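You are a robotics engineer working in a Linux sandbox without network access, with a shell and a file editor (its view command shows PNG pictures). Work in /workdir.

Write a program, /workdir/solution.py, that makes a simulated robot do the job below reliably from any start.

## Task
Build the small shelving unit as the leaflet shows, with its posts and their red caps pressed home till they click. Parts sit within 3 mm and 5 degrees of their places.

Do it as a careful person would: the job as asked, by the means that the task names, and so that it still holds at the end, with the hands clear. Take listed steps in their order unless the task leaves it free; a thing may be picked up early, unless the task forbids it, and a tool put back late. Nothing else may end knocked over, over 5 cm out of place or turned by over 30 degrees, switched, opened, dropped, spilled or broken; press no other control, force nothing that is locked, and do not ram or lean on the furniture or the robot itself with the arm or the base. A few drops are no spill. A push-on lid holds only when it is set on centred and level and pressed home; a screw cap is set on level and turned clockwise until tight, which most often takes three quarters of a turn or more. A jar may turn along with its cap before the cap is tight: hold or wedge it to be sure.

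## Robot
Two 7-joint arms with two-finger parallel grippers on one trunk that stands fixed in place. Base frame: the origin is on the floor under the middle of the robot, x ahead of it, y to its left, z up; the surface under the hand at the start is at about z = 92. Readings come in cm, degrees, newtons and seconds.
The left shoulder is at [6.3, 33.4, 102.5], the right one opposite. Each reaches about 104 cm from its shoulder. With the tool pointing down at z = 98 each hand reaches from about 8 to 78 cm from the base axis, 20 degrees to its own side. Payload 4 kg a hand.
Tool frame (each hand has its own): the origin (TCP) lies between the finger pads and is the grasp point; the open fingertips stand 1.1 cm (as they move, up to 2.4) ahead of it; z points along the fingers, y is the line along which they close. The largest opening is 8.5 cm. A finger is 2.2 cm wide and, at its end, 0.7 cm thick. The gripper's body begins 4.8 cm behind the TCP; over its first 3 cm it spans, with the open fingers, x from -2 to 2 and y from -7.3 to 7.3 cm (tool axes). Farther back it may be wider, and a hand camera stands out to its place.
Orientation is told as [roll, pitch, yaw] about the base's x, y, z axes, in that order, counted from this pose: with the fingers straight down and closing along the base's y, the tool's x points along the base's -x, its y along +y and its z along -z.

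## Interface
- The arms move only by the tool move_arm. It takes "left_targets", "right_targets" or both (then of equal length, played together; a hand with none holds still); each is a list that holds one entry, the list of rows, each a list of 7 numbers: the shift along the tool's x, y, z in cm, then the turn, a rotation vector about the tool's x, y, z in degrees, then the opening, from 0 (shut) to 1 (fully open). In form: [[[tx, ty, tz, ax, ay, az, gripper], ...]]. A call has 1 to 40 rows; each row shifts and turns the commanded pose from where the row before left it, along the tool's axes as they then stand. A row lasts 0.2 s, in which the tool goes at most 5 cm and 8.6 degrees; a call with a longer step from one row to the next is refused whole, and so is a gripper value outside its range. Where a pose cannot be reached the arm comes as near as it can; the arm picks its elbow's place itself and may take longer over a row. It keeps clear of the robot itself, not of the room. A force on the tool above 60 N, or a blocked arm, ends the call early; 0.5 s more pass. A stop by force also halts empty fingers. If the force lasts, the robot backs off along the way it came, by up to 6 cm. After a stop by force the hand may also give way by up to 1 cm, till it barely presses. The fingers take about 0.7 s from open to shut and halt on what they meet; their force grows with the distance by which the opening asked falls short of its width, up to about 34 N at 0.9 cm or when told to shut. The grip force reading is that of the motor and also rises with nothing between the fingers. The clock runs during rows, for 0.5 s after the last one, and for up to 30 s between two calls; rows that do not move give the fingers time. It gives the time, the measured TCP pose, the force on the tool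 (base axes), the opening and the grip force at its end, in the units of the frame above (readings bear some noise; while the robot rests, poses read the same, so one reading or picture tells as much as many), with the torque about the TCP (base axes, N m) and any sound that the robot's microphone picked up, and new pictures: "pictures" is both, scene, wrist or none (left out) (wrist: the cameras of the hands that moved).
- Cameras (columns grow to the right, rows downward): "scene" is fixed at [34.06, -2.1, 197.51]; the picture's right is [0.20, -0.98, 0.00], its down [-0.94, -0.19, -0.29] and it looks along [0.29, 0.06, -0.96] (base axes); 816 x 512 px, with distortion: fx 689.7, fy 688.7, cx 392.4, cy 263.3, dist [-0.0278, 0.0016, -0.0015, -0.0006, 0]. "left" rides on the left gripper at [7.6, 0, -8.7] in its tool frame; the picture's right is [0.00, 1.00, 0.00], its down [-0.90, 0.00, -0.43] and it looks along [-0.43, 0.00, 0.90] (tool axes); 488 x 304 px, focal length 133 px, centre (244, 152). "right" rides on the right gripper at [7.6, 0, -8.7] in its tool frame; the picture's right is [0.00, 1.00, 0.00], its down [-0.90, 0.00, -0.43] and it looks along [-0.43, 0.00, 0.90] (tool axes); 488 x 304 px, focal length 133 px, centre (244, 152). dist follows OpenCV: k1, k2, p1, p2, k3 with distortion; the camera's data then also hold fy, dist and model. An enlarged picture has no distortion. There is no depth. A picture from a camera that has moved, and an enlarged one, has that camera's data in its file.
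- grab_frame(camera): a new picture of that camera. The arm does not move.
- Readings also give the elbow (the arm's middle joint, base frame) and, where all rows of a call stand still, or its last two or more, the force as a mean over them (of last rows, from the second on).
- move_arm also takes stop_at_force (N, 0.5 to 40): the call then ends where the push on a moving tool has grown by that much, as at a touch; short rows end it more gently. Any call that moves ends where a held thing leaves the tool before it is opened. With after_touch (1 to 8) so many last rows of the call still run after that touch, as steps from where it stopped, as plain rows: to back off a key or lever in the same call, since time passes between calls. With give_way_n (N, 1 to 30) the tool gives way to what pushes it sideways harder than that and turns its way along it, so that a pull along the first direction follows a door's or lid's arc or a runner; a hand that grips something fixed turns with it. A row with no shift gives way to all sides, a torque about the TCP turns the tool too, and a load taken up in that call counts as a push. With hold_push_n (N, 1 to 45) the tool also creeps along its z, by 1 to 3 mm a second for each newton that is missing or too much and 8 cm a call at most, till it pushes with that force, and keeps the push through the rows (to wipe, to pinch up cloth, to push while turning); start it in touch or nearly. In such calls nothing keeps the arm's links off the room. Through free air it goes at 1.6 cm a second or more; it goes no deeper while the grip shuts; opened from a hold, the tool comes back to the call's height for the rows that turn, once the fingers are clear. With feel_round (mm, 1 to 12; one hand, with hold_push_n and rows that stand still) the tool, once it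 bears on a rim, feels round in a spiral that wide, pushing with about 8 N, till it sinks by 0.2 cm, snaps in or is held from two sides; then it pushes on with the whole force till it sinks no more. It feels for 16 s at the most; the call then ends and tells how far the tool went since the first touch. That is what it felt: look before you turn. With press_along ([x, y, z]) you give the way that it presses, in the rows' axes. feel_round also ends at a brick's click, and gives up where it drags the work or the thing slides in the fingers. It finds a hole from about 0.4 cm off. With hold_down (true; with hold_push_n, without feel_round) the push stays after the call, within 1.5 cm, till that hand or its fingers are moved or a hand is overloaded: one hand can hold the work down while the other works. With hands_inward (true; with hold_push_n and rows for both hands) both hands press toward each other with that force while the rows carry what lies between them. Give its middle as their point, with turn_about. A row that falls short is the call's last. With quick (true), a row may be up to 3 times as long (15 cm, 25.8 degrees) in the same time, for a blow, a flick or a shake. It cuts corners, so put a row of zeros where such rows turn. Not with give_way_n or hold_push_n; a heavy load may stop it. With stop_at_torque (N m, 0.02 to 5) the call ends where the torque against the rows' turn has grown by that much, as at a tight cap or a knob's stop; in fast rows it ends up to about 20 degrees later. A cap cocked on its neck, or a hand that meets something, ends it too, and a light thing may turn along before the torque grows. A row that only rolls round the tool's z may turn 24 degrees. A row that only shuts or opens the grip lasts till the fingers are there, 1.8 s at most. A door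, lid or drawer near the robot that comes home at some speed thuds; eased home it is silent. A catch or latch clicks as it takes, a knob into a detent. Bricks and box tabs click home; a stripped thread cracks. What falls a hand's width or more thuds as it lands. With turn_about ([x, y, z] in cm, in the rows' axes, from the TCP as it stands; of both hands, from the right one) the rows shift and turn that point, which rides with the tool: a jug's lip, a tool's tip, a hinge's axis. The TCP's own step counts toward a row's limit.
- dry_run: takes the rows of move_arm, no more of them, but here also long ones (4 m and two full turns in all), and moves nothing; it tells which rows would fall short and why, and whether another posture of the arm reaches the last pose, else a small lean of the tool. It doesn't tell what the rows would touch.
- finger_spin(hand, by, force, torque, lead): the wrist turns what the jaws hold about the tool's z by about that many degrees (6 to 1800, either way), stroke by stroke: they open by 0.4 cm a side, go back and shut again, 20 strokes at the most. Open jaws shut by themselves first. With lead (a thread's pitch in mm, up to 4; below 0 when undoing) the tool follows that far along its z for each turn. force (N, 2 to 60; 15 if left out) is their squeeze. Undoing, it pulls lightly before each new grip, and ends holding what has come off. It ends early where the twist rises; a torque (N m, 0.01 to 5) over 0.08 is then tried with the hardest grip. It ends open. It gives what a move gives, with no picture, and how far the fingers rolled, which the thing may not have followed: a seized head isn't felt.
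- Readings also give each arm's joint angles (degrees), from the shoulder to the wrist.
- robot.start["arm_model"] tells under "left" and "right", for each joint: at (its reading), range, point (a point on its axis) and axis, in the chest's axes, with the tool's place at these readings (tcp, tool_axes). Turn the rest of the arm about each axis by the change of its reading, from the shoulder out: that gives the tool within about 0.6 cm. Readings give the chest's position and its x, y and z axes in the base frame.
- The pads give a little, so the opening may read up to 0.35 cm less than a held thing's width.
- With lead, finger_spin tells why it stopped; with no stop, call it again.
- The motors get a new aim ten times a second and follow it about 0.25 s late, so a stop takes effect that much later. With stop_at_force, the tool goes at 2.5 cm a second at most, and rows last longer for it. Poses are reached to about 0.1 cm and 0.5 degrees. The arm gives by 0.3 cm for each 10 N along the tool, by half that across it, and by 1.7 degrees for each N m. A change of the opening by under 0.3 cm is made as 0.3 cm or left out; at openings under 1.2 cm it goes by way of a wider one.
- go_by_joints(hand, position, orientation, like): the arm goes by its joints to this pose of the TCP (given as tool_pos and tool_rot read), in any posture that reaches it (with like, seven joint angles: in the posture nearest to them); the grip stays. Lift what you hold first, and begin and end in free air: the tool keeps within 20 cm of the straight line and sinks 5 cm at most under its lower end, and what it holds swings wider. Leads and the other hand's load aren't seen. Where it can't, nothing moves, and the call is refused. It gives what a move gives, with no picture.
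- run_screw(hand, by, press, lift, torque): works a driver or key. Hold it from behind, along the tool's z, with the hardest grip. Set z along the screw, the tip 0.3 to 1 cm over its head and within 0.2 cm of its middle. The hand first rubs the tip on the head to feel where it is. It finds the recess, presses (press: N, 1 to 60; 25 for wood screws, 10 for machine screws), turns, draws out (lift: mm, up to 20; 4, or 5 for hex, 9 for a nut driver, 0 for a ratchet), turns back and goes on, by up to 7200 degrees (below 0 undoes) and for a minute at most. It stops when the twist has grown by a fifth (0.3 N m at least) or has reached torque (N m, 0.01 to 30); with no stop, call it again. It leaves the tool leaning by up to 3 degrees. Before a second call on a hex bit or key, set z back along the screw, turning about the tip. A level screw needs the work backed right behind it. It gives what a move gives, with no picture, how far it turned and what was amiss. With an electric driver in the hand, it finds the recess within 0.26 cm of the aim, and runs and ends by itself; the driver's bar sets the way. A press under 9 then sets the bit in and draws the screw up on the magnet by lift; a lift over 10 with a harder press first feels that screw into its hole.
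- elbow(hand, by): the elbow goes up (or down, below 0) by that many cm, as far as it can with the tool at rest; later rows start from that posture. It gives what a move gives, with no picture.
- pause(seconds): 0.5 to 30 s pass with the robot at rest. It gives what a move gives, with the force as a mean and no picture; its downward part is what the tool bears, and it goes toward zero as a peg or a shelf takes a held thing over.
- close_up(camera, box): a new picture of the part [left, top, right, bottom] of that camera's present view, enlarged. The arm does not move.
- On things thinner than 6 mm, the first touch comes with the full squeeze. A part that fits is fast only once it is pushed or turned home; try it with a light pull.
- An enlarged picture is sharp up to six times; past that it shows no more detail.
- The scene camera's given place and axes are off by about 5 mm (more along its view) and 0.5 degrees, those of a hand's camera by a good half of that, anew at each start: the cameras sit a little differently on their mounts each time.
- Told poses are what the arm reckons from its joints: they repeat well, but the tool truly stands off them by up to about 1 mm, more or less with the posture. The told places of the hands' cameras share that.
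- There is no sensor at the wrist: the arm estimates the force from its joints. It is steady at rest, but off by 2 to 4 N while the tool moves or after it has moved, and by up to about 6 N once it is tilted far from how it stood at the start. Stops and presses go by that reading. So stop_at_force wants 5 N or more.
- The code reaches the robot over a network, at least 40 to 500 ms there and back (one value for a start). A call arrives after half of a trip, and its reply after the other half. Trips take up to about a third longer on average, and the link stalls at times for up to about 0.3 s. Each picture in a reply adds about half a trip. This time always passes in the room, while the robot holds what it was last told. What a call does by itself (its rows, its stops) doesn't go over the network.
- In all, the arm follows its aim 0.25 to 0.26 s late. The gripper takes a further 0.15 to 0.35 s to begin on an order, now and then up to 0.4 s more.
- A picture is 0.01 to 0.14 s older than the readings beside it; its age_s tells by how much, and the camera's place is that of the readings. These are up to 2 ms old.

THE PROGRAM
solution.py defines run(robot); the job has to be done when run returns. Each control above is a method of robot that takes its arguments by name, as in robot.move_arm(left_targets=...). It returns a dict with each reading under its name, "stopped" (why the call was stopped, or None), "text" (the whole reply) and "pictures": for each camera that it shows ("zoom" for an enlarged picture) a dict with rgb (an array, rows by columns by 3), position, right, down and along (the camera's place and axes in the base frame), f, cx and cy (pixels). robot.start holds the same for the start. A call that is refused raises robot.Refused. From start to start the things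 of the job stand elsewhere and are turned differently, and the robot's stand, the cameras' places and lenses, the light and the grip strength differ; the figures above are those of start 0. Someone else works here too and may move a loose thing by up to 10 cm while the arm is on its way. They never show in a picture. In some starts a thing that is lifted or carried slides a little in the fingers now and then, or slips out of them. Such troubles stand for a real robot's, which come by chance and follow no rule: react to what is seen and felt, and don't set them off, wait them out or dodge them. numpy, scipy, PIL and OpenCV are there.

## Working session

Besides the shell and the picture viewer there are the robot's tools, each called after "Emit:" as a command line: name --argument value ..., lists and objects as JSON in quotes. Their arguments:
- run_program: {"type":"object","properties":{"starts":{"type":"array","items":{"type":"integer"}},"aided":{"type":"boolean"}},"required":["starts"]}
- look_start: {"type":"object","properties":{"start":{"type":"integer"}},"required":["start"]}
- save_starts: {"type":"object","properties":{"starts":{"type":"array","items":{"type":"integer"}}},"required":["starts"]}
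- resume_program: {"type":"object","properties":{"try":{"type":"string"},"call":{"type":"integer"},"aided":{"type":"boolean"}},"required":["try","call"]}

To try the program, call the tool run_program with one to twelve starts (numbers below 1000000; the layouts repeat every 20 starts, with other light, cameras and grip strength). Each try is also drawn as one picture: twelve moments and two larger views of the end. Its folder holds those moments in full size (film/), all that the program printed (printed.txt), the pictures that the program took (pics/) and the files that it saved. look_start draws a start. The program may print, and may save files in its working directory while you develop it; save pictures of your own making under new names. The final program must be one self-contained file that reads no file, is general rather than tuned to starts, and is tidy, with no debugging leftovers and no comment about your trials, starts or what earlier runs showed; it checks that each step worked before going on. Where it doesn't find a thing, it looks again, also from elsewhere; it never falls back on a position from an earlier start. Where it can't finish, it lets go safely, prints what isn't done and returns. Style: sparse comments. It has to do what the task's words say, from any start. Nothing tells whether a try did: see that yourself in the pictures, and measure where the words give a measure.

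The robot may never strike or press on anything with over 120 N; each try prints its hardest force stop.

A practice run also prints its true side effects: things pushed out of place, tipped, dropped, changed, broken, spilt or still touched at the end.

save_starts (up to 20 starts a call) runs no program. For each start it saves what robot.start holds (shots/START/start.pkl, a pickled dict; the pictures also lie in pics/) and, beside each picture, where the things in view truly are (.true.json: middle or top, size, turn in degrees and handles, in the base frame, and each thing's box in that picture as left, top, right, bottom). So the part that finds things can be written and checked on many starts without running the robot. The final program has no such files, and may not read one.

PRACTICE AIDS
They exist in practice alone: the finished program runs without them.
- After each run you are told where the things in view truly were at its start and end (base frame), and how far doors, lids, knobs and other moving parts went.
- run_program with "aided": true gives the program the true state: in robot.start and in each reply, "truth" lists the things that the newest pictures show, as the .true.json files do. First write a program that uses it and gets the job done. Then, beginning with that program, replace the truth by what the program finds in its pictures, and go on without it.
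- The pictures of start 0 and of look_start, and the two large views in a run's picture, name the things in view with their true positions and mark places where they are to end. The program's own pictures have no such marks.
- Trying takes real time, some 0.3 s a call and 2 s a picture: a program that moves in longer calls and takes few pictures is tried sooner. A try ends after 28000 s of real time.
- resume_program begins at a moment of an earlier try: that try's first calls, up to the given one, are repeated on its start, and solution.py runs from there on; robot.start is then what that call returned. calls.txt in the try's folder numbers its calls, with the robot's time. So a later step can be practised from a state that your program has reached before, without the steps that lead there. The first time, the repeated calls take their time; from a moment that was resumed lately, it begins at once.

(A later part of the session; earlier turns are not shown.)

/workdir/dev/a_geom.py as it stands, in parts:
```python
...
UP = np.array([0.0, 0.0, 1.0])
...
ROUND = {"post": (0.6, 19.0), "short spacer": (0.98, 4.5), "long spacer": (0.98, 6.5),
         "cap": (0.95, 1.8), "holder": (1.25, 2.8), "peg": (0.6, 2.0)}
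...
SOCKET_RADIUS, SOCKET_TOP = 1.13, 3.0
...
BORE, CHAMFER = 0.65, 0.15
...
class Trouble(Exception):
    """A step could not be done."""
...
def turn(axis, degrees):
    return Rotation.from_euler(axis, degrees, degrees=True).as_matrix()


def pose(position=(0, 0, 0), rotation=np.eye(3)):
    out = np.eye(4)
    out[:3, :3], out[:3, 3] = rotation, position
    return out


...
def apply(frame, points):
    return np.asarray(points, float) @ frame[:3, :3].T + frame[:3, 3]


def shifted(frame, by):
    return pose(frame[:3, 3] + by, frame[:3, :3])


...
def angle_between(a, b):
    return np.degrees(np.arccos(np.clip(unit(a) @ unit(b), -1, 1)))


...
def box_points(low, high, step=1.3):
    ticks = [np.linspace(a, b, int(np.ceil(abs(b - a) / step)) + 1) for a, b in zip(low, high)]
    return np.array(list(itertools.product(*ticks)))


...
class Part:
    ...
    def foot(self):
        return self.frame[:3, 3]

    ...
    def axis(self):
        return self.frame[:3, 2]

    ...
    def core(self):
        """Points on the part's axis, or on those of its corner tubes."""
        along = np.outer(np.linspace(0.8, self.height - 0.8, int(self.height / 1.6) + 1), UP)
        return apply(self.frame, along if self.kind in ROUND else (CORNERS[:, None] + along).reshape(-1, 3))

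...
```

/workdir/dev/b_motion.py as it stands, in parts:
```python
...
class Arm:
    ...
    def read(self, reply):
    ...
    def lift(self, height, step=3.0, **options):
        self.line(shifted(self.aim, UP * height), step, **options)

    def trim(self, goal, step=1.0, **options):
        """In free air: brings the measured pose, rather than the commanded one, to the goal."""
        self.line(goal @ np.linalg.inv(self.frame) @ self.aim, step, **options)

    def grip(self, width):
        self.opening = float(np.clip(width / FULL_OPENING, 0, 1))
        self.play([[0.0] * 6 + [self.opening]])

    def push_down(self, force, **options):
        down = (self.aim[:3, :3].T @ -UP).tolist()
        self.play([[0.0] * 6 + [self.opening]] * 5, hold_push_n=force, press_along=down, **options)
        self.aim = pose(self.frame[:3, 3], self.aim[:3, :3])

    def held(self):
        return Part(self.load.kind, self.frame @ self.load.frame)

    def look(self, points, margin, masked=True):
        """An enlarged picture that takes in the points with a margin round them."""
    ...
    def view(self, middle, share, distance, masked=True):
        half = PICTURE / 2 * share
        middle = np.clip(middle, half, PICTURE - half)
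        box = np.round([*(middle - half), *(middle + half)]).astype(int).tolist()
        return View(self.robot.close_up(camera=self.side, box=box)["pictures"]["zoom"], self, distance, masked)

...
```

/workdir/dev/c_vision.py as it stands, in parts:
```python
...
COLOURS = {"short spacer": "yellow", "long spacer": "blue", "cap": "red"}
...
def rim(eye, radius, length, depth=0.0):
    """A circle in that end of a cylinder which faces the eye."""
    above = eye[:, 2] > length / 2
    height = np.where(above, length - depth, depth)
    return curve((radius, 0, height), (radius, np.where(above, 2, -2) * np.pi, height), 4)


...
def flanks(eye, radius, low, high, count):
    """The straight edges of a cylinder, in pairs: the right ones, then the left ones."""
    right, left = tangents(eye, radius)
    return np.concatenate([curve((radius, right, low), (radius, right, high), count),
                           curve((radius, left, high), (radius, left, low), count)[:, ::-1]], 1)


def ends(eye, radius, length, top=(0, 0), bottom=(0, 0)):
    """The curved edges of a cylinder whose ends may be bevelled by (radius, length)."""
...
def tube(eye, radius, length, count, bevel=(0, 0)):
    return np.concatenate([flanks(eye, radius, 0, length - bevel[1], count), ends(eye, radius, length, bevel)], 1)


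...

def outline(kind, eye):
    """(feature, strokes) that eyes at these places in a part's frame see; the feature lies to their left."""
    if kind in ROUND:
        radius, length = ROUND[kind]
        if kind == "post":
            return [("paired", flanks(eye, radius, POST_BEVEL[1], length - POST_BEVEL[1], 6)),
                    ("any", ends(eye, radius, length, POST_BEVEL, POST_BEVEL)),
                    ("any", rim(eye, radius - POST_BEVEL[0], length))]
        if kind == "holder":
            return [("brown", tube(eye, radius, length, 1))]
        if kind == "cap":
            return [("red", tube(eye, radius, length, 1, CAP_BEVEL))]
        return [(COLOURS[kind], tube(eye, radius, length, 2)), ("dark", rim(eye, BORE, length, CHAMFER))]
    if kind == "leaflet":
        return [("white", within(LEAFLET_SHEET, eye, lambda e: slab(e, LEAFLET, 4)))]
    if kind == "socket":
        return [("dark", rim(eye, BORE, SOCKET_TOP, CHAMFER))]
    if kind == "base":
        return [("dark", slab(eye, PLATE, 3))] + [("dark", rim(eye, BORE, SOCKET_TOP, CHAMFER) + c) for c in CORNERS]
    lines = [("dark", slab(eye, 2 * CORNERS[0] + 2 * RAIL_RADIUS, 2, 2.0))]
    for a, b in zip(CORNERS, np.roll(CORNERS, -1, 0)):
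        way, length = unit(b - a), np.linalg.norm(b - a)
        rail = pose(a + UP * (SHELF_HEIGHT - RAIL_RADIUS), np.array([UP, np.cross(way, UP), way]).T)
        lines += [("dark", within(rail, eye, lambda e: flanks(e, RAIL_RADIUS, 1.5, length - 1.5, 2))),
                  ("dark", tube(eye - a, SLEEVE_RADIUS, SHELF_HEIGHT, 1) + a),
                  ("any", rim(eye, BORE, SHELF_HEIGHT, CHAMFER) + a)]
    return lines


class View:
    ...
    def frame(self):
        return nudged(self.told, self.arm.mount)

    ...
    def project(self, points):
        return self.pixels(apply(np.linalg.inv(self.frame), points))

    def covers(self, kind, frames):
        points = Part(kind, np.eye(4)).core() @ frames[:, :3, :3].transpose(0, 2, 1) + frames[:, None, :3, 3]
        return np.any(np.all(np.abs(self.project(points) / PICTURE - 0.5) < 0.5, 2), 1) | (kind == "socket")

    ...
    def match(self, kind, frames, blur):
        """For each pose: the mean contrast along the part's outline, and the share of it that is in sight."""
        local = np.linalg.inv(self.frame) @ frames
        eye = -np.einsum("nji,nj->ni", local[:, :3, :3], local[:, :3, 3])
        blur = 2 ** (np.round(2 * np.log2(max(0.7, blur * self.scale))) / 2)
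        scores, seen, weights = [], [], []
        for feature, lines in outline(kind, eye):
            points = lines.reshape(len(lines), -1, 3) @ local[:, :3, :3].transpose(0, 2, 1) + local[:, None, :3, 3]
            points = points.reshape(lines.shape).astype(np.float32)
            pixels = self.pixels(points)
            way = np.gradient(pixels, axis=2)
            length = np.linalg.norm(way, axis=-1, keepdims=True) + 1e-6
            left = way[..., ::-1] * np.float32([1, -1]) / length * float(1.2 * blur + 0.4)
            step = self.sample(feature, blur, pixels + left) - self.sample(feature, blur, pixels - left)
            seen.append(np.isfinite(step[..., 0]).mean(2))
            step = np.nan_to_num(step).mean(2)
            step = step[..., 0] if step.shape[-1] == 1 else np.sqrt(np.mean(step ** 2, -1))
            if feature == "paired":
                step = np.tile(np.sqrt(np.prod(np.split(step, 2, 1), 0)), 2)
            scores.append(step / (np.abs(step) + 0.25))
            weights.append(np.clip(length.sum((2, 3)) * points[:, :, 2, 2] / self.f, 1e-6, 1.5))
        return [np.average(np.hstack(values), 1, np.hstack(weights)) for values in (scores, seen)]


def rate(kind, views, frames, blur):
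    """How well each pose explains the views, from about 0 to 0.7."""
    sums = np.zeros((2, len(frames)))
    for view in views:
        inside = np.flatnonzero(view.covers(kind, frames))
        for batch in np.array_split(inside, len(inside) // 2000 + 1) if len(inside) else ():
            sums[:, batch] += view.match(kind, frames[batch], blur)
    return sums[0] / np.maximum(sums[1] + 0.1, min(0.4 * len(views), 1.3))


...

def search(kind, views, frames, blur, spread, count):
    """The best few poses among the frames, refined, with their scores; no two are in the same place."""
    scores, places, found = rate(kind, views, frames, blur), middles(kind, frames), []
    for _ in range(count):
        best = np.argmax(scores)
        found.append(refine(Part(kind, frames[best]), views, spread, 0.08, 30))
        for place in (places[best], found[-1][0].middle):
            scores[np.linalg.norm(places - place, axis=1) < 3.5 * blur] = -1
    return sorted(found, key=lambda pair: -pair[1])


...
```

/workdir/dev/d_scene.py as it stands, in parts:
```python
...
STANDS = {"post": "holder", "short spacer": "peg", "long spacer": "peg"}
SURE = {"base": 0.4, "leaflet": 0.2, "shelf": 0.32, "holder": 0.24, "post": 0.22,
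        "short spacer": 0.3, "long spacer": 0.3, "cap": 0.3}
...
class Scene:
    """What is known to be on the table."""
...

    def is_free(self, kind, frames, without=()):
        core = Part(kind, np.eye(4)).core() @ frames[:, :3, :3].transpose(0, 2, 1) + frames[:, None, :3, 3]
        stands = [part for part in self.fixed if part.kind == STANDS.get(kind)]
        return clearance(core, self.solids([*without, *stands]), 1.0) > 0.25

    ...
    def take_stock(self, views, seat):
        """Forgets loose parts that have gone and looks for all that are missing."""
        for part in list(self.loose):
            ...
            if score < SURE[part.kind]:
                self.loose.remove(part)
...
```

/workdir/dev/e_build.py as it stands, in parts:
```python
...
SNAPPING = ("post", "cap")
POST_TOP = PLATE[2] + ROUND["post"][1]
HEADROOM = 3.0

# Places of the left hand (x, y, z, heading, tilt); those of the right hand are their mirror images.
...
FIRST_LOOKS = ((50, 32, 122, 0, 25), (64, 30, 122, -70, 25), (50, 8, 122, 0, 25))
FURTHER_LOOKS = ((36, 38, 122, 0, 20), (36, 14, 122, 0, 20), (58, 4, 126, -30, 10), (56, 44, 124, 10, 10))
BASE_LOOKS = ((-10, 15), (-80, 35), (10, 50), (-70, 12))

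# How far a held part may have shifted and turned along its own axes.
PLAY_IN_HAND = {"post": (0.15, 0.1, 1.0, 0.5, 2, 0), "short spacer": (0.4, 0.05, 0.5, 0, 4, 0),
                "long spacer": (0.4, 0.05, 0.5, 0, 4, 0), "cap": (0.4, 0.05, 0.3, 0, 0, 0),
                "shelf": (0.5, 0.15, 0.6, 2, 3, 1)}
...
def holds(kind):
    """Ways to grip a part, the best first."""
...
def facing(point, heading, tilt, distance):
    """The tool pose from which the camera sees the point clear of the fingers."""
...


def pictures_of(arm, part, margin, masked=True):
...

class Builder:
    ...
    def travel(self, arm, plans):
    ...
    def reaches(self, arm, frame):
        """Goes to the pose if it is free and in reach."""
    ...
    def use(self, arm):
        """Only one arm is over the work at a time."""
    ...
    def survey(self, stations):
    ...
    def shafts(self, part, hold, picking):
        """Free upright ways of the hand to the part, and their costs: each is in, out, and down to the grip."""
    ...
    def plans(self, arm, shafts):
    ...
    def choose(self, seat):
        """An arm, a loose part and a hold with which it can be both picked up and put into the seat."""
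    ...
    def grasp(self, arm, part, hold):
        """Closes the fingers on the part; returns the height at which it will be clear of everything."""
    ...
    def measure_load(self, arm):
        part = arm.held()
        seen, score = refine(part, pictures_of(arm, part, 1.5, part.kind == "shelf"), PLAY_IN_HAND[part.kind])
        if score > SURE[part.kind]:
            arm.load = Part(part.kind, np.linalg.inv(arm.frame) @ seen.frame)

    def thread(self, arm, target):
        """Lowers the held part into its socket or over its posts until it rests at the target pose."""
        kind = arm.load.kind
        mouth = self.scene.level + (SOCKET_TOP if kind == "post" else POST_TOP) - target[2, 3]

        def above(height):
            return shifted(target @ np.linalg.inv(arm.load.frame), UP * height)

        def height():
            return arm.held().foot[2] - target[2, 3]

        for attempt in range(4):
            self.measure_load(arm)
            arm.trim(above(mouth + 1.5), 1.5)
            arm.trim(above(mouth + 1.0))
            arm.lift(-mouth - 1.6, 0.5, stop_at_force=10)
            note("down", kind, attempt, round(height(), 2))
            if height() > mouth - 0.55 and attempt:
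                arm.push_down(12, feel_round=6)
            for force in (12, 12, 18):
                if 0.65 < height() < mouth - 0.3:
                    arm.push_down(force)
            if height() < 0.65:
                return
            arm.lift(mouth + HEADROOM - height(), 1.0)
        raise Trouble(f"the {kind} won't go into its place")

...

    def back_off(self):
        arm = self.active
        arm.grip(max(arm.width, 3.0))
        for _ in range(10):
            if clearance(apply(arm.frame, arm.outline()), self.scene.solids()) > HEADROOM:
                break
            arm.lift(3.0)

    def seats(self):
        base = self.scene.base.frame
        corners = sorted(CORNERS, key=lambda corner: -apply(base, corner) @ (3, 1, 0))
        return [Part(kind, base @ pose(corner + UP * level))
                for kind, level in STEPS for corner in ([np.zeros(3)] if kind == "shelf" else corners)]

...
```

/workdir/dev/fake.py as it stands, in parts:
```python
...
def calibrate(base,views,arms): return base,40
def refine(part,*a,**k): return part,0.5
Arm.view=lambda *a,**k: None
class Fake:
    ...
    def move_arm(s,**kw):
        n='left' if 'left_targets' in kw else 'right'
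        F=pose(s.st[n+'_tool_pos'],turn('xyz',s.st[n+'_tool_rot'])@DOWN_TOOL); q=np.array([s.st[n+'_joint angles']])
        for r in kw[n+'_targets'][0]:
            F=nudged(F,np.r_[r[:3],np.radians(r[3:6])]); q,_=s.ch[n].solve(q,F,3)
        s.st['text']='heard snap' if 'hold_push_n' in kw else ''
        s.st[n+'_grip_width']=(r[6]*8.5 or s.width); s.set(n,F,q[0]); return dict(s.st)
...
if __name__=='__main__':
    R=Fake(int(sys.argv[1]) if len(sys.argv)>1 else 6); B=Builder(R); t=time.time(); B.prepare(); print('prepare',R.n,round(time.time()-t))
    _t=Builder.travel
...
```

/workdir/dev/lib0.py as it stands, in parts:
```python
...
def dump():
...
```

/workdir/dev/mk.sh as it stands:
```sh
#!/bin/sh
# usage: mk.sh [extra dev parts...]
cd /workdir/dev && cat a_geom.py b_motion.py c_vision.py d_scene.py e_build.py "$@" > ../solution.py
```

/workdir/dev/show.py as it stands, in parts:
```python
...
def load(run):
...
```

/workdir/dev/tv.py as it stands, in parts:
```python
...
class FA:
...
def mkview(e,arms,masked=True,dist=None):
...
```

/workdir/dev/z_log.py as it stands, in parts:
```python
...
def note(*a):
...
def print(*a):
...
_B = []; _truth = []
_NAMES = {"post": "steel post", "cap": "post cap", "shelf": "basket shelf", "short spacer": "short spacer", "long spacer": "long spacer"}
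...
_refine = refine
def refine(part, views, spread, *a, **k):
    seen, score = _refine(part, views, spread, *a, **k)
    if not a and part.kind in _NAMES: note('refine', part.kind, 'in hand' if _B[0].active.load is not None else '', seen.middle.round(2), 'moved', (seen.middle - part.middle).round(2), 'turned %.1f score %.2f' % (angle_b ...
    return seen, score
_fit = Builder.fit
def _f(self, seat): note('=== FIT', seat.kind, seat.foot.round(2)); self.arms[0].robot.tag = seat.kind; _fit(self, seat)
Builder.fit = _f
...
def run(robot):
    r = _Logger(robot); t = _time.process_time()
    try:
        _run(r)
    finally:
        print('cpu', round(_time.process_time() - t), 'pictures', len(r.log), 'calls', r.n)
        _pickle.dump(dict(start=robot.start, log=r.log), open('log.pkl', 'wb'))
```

View /workdir/pics/m.png

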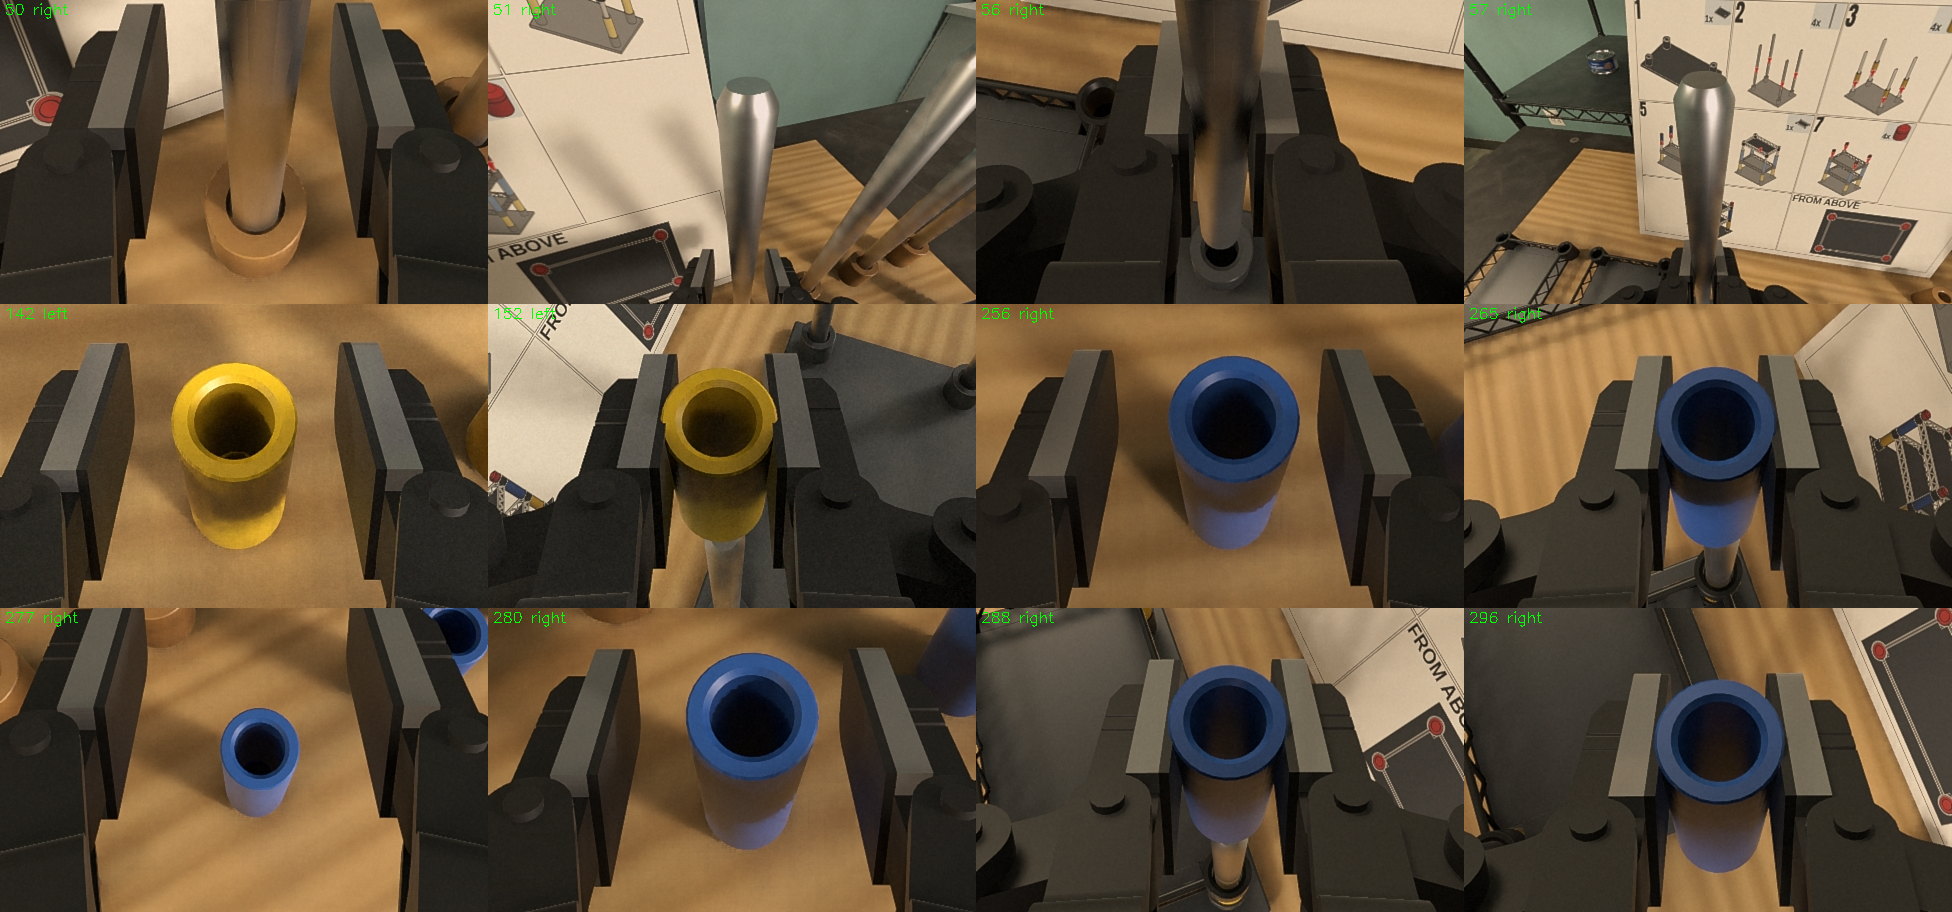

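```bash
cd /workdir && cat > /tmp/prep.py <<'E'
exec(open('/workdir/dev/tv.py').read())
# cache mounts and base for logged runs
for run in sys.argv[1:]:
    L=load(run)['log']; arms={s:FA(s) for s in('left','right')}
    pre=[e for e in L if e['tag']=='']
    V=[mkview(e,arms,dist=35 if i<6 else 22) for i,e in enumerate(pre)]
    out=[]
    for name,VV in (('close',V[6:]),('all',V)):
        for a in arms.values(): a.mount=np.zeros(6)
        b,n=calibrate(Part('base',pose([62.1,7.9,93.1],turn('z',90))),VV,list(arms.values())); print(run,name,b.foot,n,[a.mount[:3] for a in arms.values()])
    pickle.dump(({s:a.mount for s,a in arms.items()},b.frame),open(f'/tmp/cal_{run}.pkl','wb'))
    for s in arms:
        c=np.vstack([v.rgb[tuple(v.project(apply(b.frame,box_points((-6,-3,.8),(6,3,.8)))).astype(int).clip(0,(487,303)).T[::-1])] for v in V[6:] if v.arm.side==s]); m=np.median(c,0); print(s,m,m/m[1])
E
export OMP_NUM_THREADS=1 OPENBLAS_NUM_THREADS=1; python /tmp/prep.py 013_start22 013_start27
```

```text
013_start22 close [62.06  8.03 93.  ] 32 [array([ 0.08, -0.07,  0.06]), array([-0.15,  0.24,  0.18])]
013_start22 all [62.05  8.03 93.01] 52 [array([0.1 , 0.  , 0.09]), array([-0.23,  0.27,  0.2 ])]
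left [76.  74.  67.5] [1.03 1.   0.91]
right [67. 63. 55.] [1.06 1.   0.87]
013_start27 close [62.03  7.95 93.23] 32 [array([-0.03,  0.21, -0.62]), array([-0.04,  0.31, -0.07])]
013_start27 all [62.02  7.95 93.22] 52 [array([-0.09,  0.24, -0.6 ]), array([-0.04,  0.35, -0.05])]
left [50. 55. 57.] [0.91 1.   1.04]
right [53. 56. 58.] [0.95 1.   1.04]
```

```bash
cd /workdir && cat > /tmp/t14.py <<'E'
exec(open('/workdir/dev/tv.py').read())
NAMES={"post":"steel post","cap":"post cap","shelf":"basket shelf","short spacer":"short spacer","long spacer":"long spacer"}
cases=[]
for run in ('013_start22','013_start27'):
    L=load(run)['log']; arms={s:FA(s) for s in('left','right')}; M,B=pickle.load(open(f'/tmp/cal_{run}.pkl','rb'))
    for s in arms: arms[s].mount=M[s]
    for e in L:
        k=e['tag']
        if k in('short spacer','long spacer','cap') and e['state'][e['camera']+'_grip_width']<2.1 and e['n']<(290 if '22' in run else 999): cases.append((k,e,arms))
_o=outline
def mk(var):
    def o(kind,eye):
        r,l=ROUND[kind]; out=_o(kind,eye)
        if var>=1 and kind!='cap': out=out+[('any',flanks(eye,r,0,l*0.5,1)),('any',ends(eye,r,l))]
        if var>=2 and kind!='cap': out=out+[('any',rim(eye,r,l))]
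        return out
    return o
for var,masked,tilt,stiff in ((0,False,4,0.002),(1,False,4,0.002),(1,True,4,0.002),(2,False,4,0.002),(2,True,4,0.002),(2,False,2.5,0.005)):
    outline=mk(var); res={}
    for k,e,arms in cases:
        v=mkview(e,arms,masked,12); p=Part(k,v.tool@np.linalg.inv(holds(k)[0].tool))
        sp=list(PLAY_IN_HAND[k]); sp[4]=tilt*(k!='cap')
        s,sc=refine(p,[v],sp,stiffness=stiff)
        t=min([t for t in e['truth'] if t['name']==NAMES[k]],key=lambda t:np.linalg.norm(t['centre']-s.middle))
        d=(s.foot-(np.array(t['centre'])-UP*s.height/2))@p.frame[:3,:3]
        if np.linalg.norm(d)<3: res.setdefault(k,[]).append([*d,np.degrees((s.axis@p.frame[:3,:3])[0]),sc])
    print(var,masked,tilt,stiff)
    for k,r in res.items(): r=np.array(r); print('   ',k[:5],len(r),'mean',r.mean(0),'max',np.abs(r).max(0)[:4],'min sc %.2f'%r[:,4].min())
E
export OMP_NUM_THREADS=1 OPENBLAS_NUM_THREADS=1; python /tmp/t14.py
```

```text
0 False 4 0.002
    short 8 mean [ 0.13  0.01 -0.38  1.23  0.54] max [0.17 0.14 0.45 1.54] min sc 0.49
    long  6 mean [ 0.31 -0.02 -0.13 -2.07  0.54] max [ 1.56  0.09  0.29 13.61] min sc 0.51
    cap 2 mean [ 0.06 -0.06 -0.29  0.    0.56] max [0.1  0.06 0.31 0.  ] min sc 0.55
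1 False 4 0.002
    short 8 mean [ 0.1   0.   -0.29  1.15  0.52] max [0.15 0.13 0.41 1.59] min sc 0.49
    long  6 mean [ 0.29 -0.03 -0.11 -1.99  0.53] max [ 1.57  0.1   0.26 13.4 ] min sc 0.49
    cap 2 mean [ 0.06 -0.06 -0.29  0.    0.56] max [0.1  0.06 0.31 0.  ] min sc 0.55
1 True 4 0.002
    short 8 mean [ 0.09 -0.01 -0.25  0.8   0.58] max [0.13 0.15 0.34 1.25] min sc 0.53
    long  6 mean [ 0.32 -0.02 -0.18 -2.11  0.58] max [ 1.72  0.11  0.46 14.13] min sc 0.53
    cap 2 mean [ 0.06 -0.07 -0.41  0.    0.61] max [0.1  0.08 0.45 0.  ] min sc 0.58
2 False 4 0.002
    short 8 mean [ 0.09  0.   -0.22  0.74  0.53] max [0.15 0.14 0.34 1.03] min sc 0.49
    long  6 mean [ 0.29 -0.03 -0.14 -1.91  0.53] max [ 1.57  0.1   0.29 13.3 ] min sc 0.50
    cap 2 mean [ 0.06 -0.06 -0.29  0.    0.56] max [0.1  0.06 0.31 0.  ] min sc 0.55
2 True 4 0.002
    short 8 mean [ 0.09 -0.   -0.23  0.61  0.61] max [0.13 0.14 0.29 0.98] min sc 0.57
    long  6 mean [ 0.07 -0.02 -0.44  0.69  0.56] max [0.25 0.09 1.65 2.22] min sc 0.51
    cap 2 mean [ 0.06 -0.07 -0.41  0.    0.61] max [0.1  0.08 0.45 0.  ] min sc 0.58
2 False 2.5 0.005
    short 8 mean [ 0.08  0.   -0.2   0.66  0.53] max [0.15 0.13 0.33 0.94] min sc 0.49
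    long  6 mean [ 0.03 -0.03 -0.13  0.31  0.51] max [0.07 0.1  0.25 0.88] min sc 0.47
    cap 2 mean [ 0.06 -0.05 -0.21  0.    0.56] max [0.1  0.06 0.23 0.  ] min sc 0.54
```

```bash
cd /workdir && python - <<'E'
p='dev/c_vision.py'; s=open(p).read()
s=s.replace('def outline(kind, eye):','def outline(kind, eye, close=False):')
s=s.replace('''        return [(COLOURS[kind], tube(eye, radius, length, 2)), ("dark", rim(eye, BORE, length, CHAMFER))]
''','''        lines = [(COLOURS[kind], tube(eye, radius, length, 2)), ("dark", rim(eye, BORE, length, CHAMFER))]
        if close:
            # The glossy sides lose their colour when they are seen at a slant.
            lines += [("any", flanks(eye, radius, 0, length / 2, 1)), ("any", ends(eye, radius, length)),
                      ("any", rim(eye, radius, length))]
        return lines
''')
s=s.replace('in outline(kind, eye):','in outline(kind, eye, self.scale > 20):')
old=s[s.index('def refine('):s.index('def search(')]
new='''def refine(part, views, spread, finest=0.04, effort=70, stiffness=0.002, riders=()):
    """The best pose near the part's, and its score; spread holds shifts and turns about its own middle.

    Riders are other parts that move with it.
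    """
    spread = np.array([*spread[:3], *np.radians(spread[3:])])
    free = np.flatnonzero(spread)
    middle = pose(UP * part.height / 2)
    sights = [(view, other.kind, np.linalg.inv(part.frame) @ other.frame) for view in views for other in (part, *riders)
              if view.covers(other.kind, other.frame[None])[0]]
    if not sights:
        return part, 0.0

    def frames(samples):
        six = np.zeros((len(samples), 6))
        six[:, free] = samples * spread[free]
        moves = np.tile(np.eye(4), (len(six), 1, 1))
        moves[:, :3, :3], moves[:, :3, 3] = Rotation.from_rotvec(six[:, 3:]).as_matrix(), six[:, :3]
        return part.frame @ middle @ moves @ np.linalg.inv(middle)

    def weigh(batch, blur):
        return np.sum([view.match(kind, batch @ place, blur) for view, kind, place in sights], 0)

    random = np.random.default_rng(0)
    best, cover = np.zeros(len(free)), np.eye(len(free))
    for blur in np.geomspace(max(0.4 * spread[:3].max(), finest), finest, 8 + 2 * len(free)):
        samples = np.vstack([best, random.multivariate_normal(best, cover, effort * len(free))])
        total, seen = weigh(frames(samples), blur)
        score = total / (seen.mean() + 0.1) - stiffness * np.sum(samples ** 2, 1)
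        elite = samples[np.argsort(-score)[:len(samples) // 8]]
        cover = 0.3 * cover + (elite - best).T @ (elite - best) / len(elite)
        best = elite.mean(0)
    frame = frames(best[None])
    return Part(part.kind, frame[0]), mean_score(*weigh(frame, finest), len(views))[0]


'''
s=s.replace(old,new)
s=s.replace('''    return sums[0] / np.maximum(sums[1] + 0.1, min(0.4 * len(views), 1.3))
''','''    return mean_score(*sums, len(views))


def mean_score(total, seen, count):
    return total / np.maximum(seen + 0.1, min(0.4 * count, 1.3))
''')
open(p,'w').write(s)

p='dev/d_scene.py'; s=open(p).read()
s=s.replace('''    def is_free(self''','''    def sight_stack(self, views, play):
        """Where the base with all that is built on it is seen, by how much that differs, and the score."""
        riders = [part for part in self.built if part.kind == "post"] + [part for part in self.built[4:][-4:]]
        seen, score = refine(self.base, views, (play, play, 0, 0, 0, 4 * play), 0.06, 30, riders=riders)
        return seen, np.linalg.norm(seen.core() - self.base.core(), axis=1).max(), score

    def move_stack(self, base):
        for part in self.built:
            part.frame = base.frame @ np.linalg.inv(self.base.frame) @ part.frame
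        self.base = base

    def is_free(self''')
s=s.replace('''SURE = {"base": 0.4,''','''SURE = {"base": 0.4, "stack": 0.2,''')
open(p,'w').write(s)

p='dev/e_build.py'; s=open(p).read()
s=s.replace('''"short spacer": (0.4, 0.05, 0.5, 0, 4, 0),
                "long spacer": (0.4, 0.05, 0.5, 0, 4, 0), "cap": (0.4, 0.05, 0.3, 0, 0, 0),''','''"short spacer": (0.3, 0.05, 0.5, 0, 2, 0),
                "long spacer": (0.3, 0.05, 0.5, 0, 2, 0), "cap": (0.3, 0.05, 0.3, 0, 0, 0),''')
s=s.replace('''part.kind == "shelf"), PLAY_IN_HAND[part.kind])''','''part.kind == "shelf"), PLAY_IN_HAND[part.kind], stiffness=0.004)''')
old=s[s.index('    def thread('):s.index('    def back_off(')]
new='''    def thread(self, arm, target, feel):
        """Lowers the held part into its socket or over its posts; tells whether it came to rest at the target."""
        mouth = self.scene.level + (SOCKET_TOP if arm.load.kind == "post" else POST_TOP) - target[2, 3]

        def above(height):
            return shifted(target @ np.linalg.inv(arm.load.frame), UP * height)

        def height():
            return arm.held().foot[2] - target[2, 3]

        self.measure_load(arm)
        arm.trim(above(mouth + 1.5), 1.5)
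        arm.trim(above(mouth + 1.0))
        arm.lift(-mouth - 2.2, 0.5, stop_at_force=10)
        note("down", arm.load.kind, round(height(), 2), arm.stopped is not None)
        if feel and height() > mouth - 0.7:
            arm.push_down(12, feel_round=6)
        for _ in range(4):
            before = height()
            if SEATED < before < mouth - 0.7:
                arm.push_down(12, give_way_n=4)
            if before - height() < 0.3:
                break
        if height() > SEATED:
            self.measure_load(arm)
        if -0.9 < height() < SEATED:
            return True
        arm.lift(mouth + HEADROOM - height(), 1.0)
        return False

    def press_home(self, arm, clicks):
        for force in (20, 28, 36):
            if arm.clicks == clicks:
                arm.push_down(force)
        if arm.clicks == clicks:
            raise Trouble(f"the {arm.load.kind} doesn't click")

    def let_go(self, arm, hold, height):
        arm.load = None
        arm.grip(hold.release)
        arm.lift(height - arm.aim[2, 3])

    def place(self, arm, seat, hold):
        for attempt in range(5):
            if attempt % 2 == 0:
                self.use(arm)
                plan = self.travel(arm, self.plans(arm, self.shafts(self.seated(seat), hold, False)))
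            clicks = arm.clicks
            if self.thread(arm, plan.path[-1] @ np.linalg.inv(hold.tool), attempt > 0):
                if seat.kind in SNAPPING:
                    self.press_home(arm, clicks)
                return self.let_go(arm, hold, plan.path[1][2, 3])
            if attempt % 2:
                self.find_stack(next(other for other in self.arms if other is not arm))
        raise Trouble(f"the {seat.kind} won't go into its place")

    def seated(self, seat):
        return Part(seat.kind, self.scene.base.frame @ seat.frame)

    def find_stack(self, arm):
        """Measures anew where the base stands; returns the pictures."""
        self.use(arm)
        middle, points = self.scene.base.foot + UP * 10, self.stack_points()
        views = [arm.look(points, 2.0) for heading, tilt in STACK_LOOKS
                 if self.reaches(arm, facing(middle, heading * arm.outward, tilt, 30))]
        seen, shift, score = self.scene.sight_stack(views, 1.0)
        if score < SURE["stack"]:
            raise Trouble("the base can't be found")
        self.scene.move_stack(seen)
        return views

    def stack_points(self):
        return np.vstack([part.core() for part in [self.scene.base] + self.scene.built])

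    def inspect(self, arm, part):
        """Checks that the part that was just let go is in its place and that the base has stayed put."""
        scene = self.scene
        scene.built.append(part)
        seen, shift, score = scene.sight_stack([arm.look(self.stack_points(), 2.0)], 0.3)
        there = rate(part.kind, pictures_of(arm, part, 1.5), part.frame[None], 0.15)[0]
        note("inspect", part.kind, "shift %.2f score %.2f there %.2f" % (shift, score, there))

    def fit(self, seat):
        for _ in range(6):
            try:
                arm, part, hold = self.choose(self.seated(seat))
                self.use(arm)
                arm.lift(self.grasp(arm, part, hold))
                self.place(arm, seat, hold)
                return self.inspect(arm, self.seated(seat))
            except Astray as news:
                print(f"Looking round again: {news}.")
                self.back_off()
                self.scene.take_stock(self.survey(FIRST_LOOKS), self.seated(seat))
        raise Trouble(f"no {seat.kind} could be brought to its place")

'''
s=s.replace(old,new)
s=s.replace("Part(kind, base @ pose(corner + UP * level))","Part(kind, pose(corner + UP * level))")
s=s.replace('''HEADROOM = 3.0
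''','''HEADROOM, SEATED = 3.0, 0.45
''')
s=s.replace('''BASE_LOOKS = ((-10, 15), (-80, 35), (10, 50), (-70, 12))
''','''BASE_LOOKS = ((-10, 15), (-80, 35), (10, 50), (-70, 12))
STACK_LOOKS = ((-80, 35), (-10, 15), (10, 50))
''')
open(p,'w').write(s)

p='dev/z_log.py'; s=open(p).read()
s=s.replace('''_fit = Builder.fit
''','''_stock = Scene.take_stock
def _s(self, views, seat):
    r = _B[0].arms[0].robot; o = r.grab_frame(camera='scene')
    print('TRUTH', [(t['centre'], t['tilt'], t['yaw']) for t in o.get('truth') or [] if t['name'] == _NAMES[seat.kind]])
    out = _stock(self, views, seat)
    print('FOUND', [(p.middle.round(1).tolist(), round(angle_between(p.axis, UP))) for p in self.loose if p.kind == seat.kind]); return out
Scene.take_stock = _s
_fit = Builder.fit
''')
s=s.replace("_pickle.dump(dict(start=robot.start, log=r.log)","_pickle.dump(dict(start=robot.start, log=r.log, mounts={a.side: a.mount for a in _B[0].arms}, base=_B[0].scene.base.frame)")
open(p,'w').write(s)
p='dev/fake.py'; s=open(p).read()
s=s.replace("Arm.view=lambda","def rate(*a,**k): return [0.5]\nArm.view=lambda")
s=s.replace("        s.st['text']='heard","        if 'stop_at_force' in kw and getattr(s,'B').active.load is not None and len(kw[n+'_targets'][0])<40: F=shifted(F,UP*1.2)\n        s.st['text']='heard").replace("B=Builder(R);","B=R.B=Builder(R);")
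open(p,'w').write(s)
E
cd /tmp && export OMP_NUM_THREADS=1 OPENBLAS_NUM_THREADS=1 && python /workdir/dev/fake.py 2 | cut -c1-100 | tail -5 && /workdir/dev/mk.sh z_log.py
```

```text
cap    l legs 4 lifts 0 cost 0.4 at [ 52.3 -11.1  96. ] head 10 tops [6.0, 3.0];    l legs 5 lifts 0
cap    l legs 3 lifts 0 cost 0.0 at [ 36.  46. 126.] head 0 tops [0.0];    r legs 1 lifts 0 cost 0.2
cap    r legs 1 lifts 0 cost 0.2 at [ 53.  -24.1  96. ] head 90 tops [4.5, 3.0];    r legs 5 lifts 0
cap    r legs 4 lifts 0 cost 0.2 at [ 53.1 -30.3  96. ] head 100 tops [6.0, 3.0];    r legs 1 lifts 
    r legs 1 lifts 0 cost 0.1 at [ 36. -46. 126.] head 0 tops [0.0];364
```

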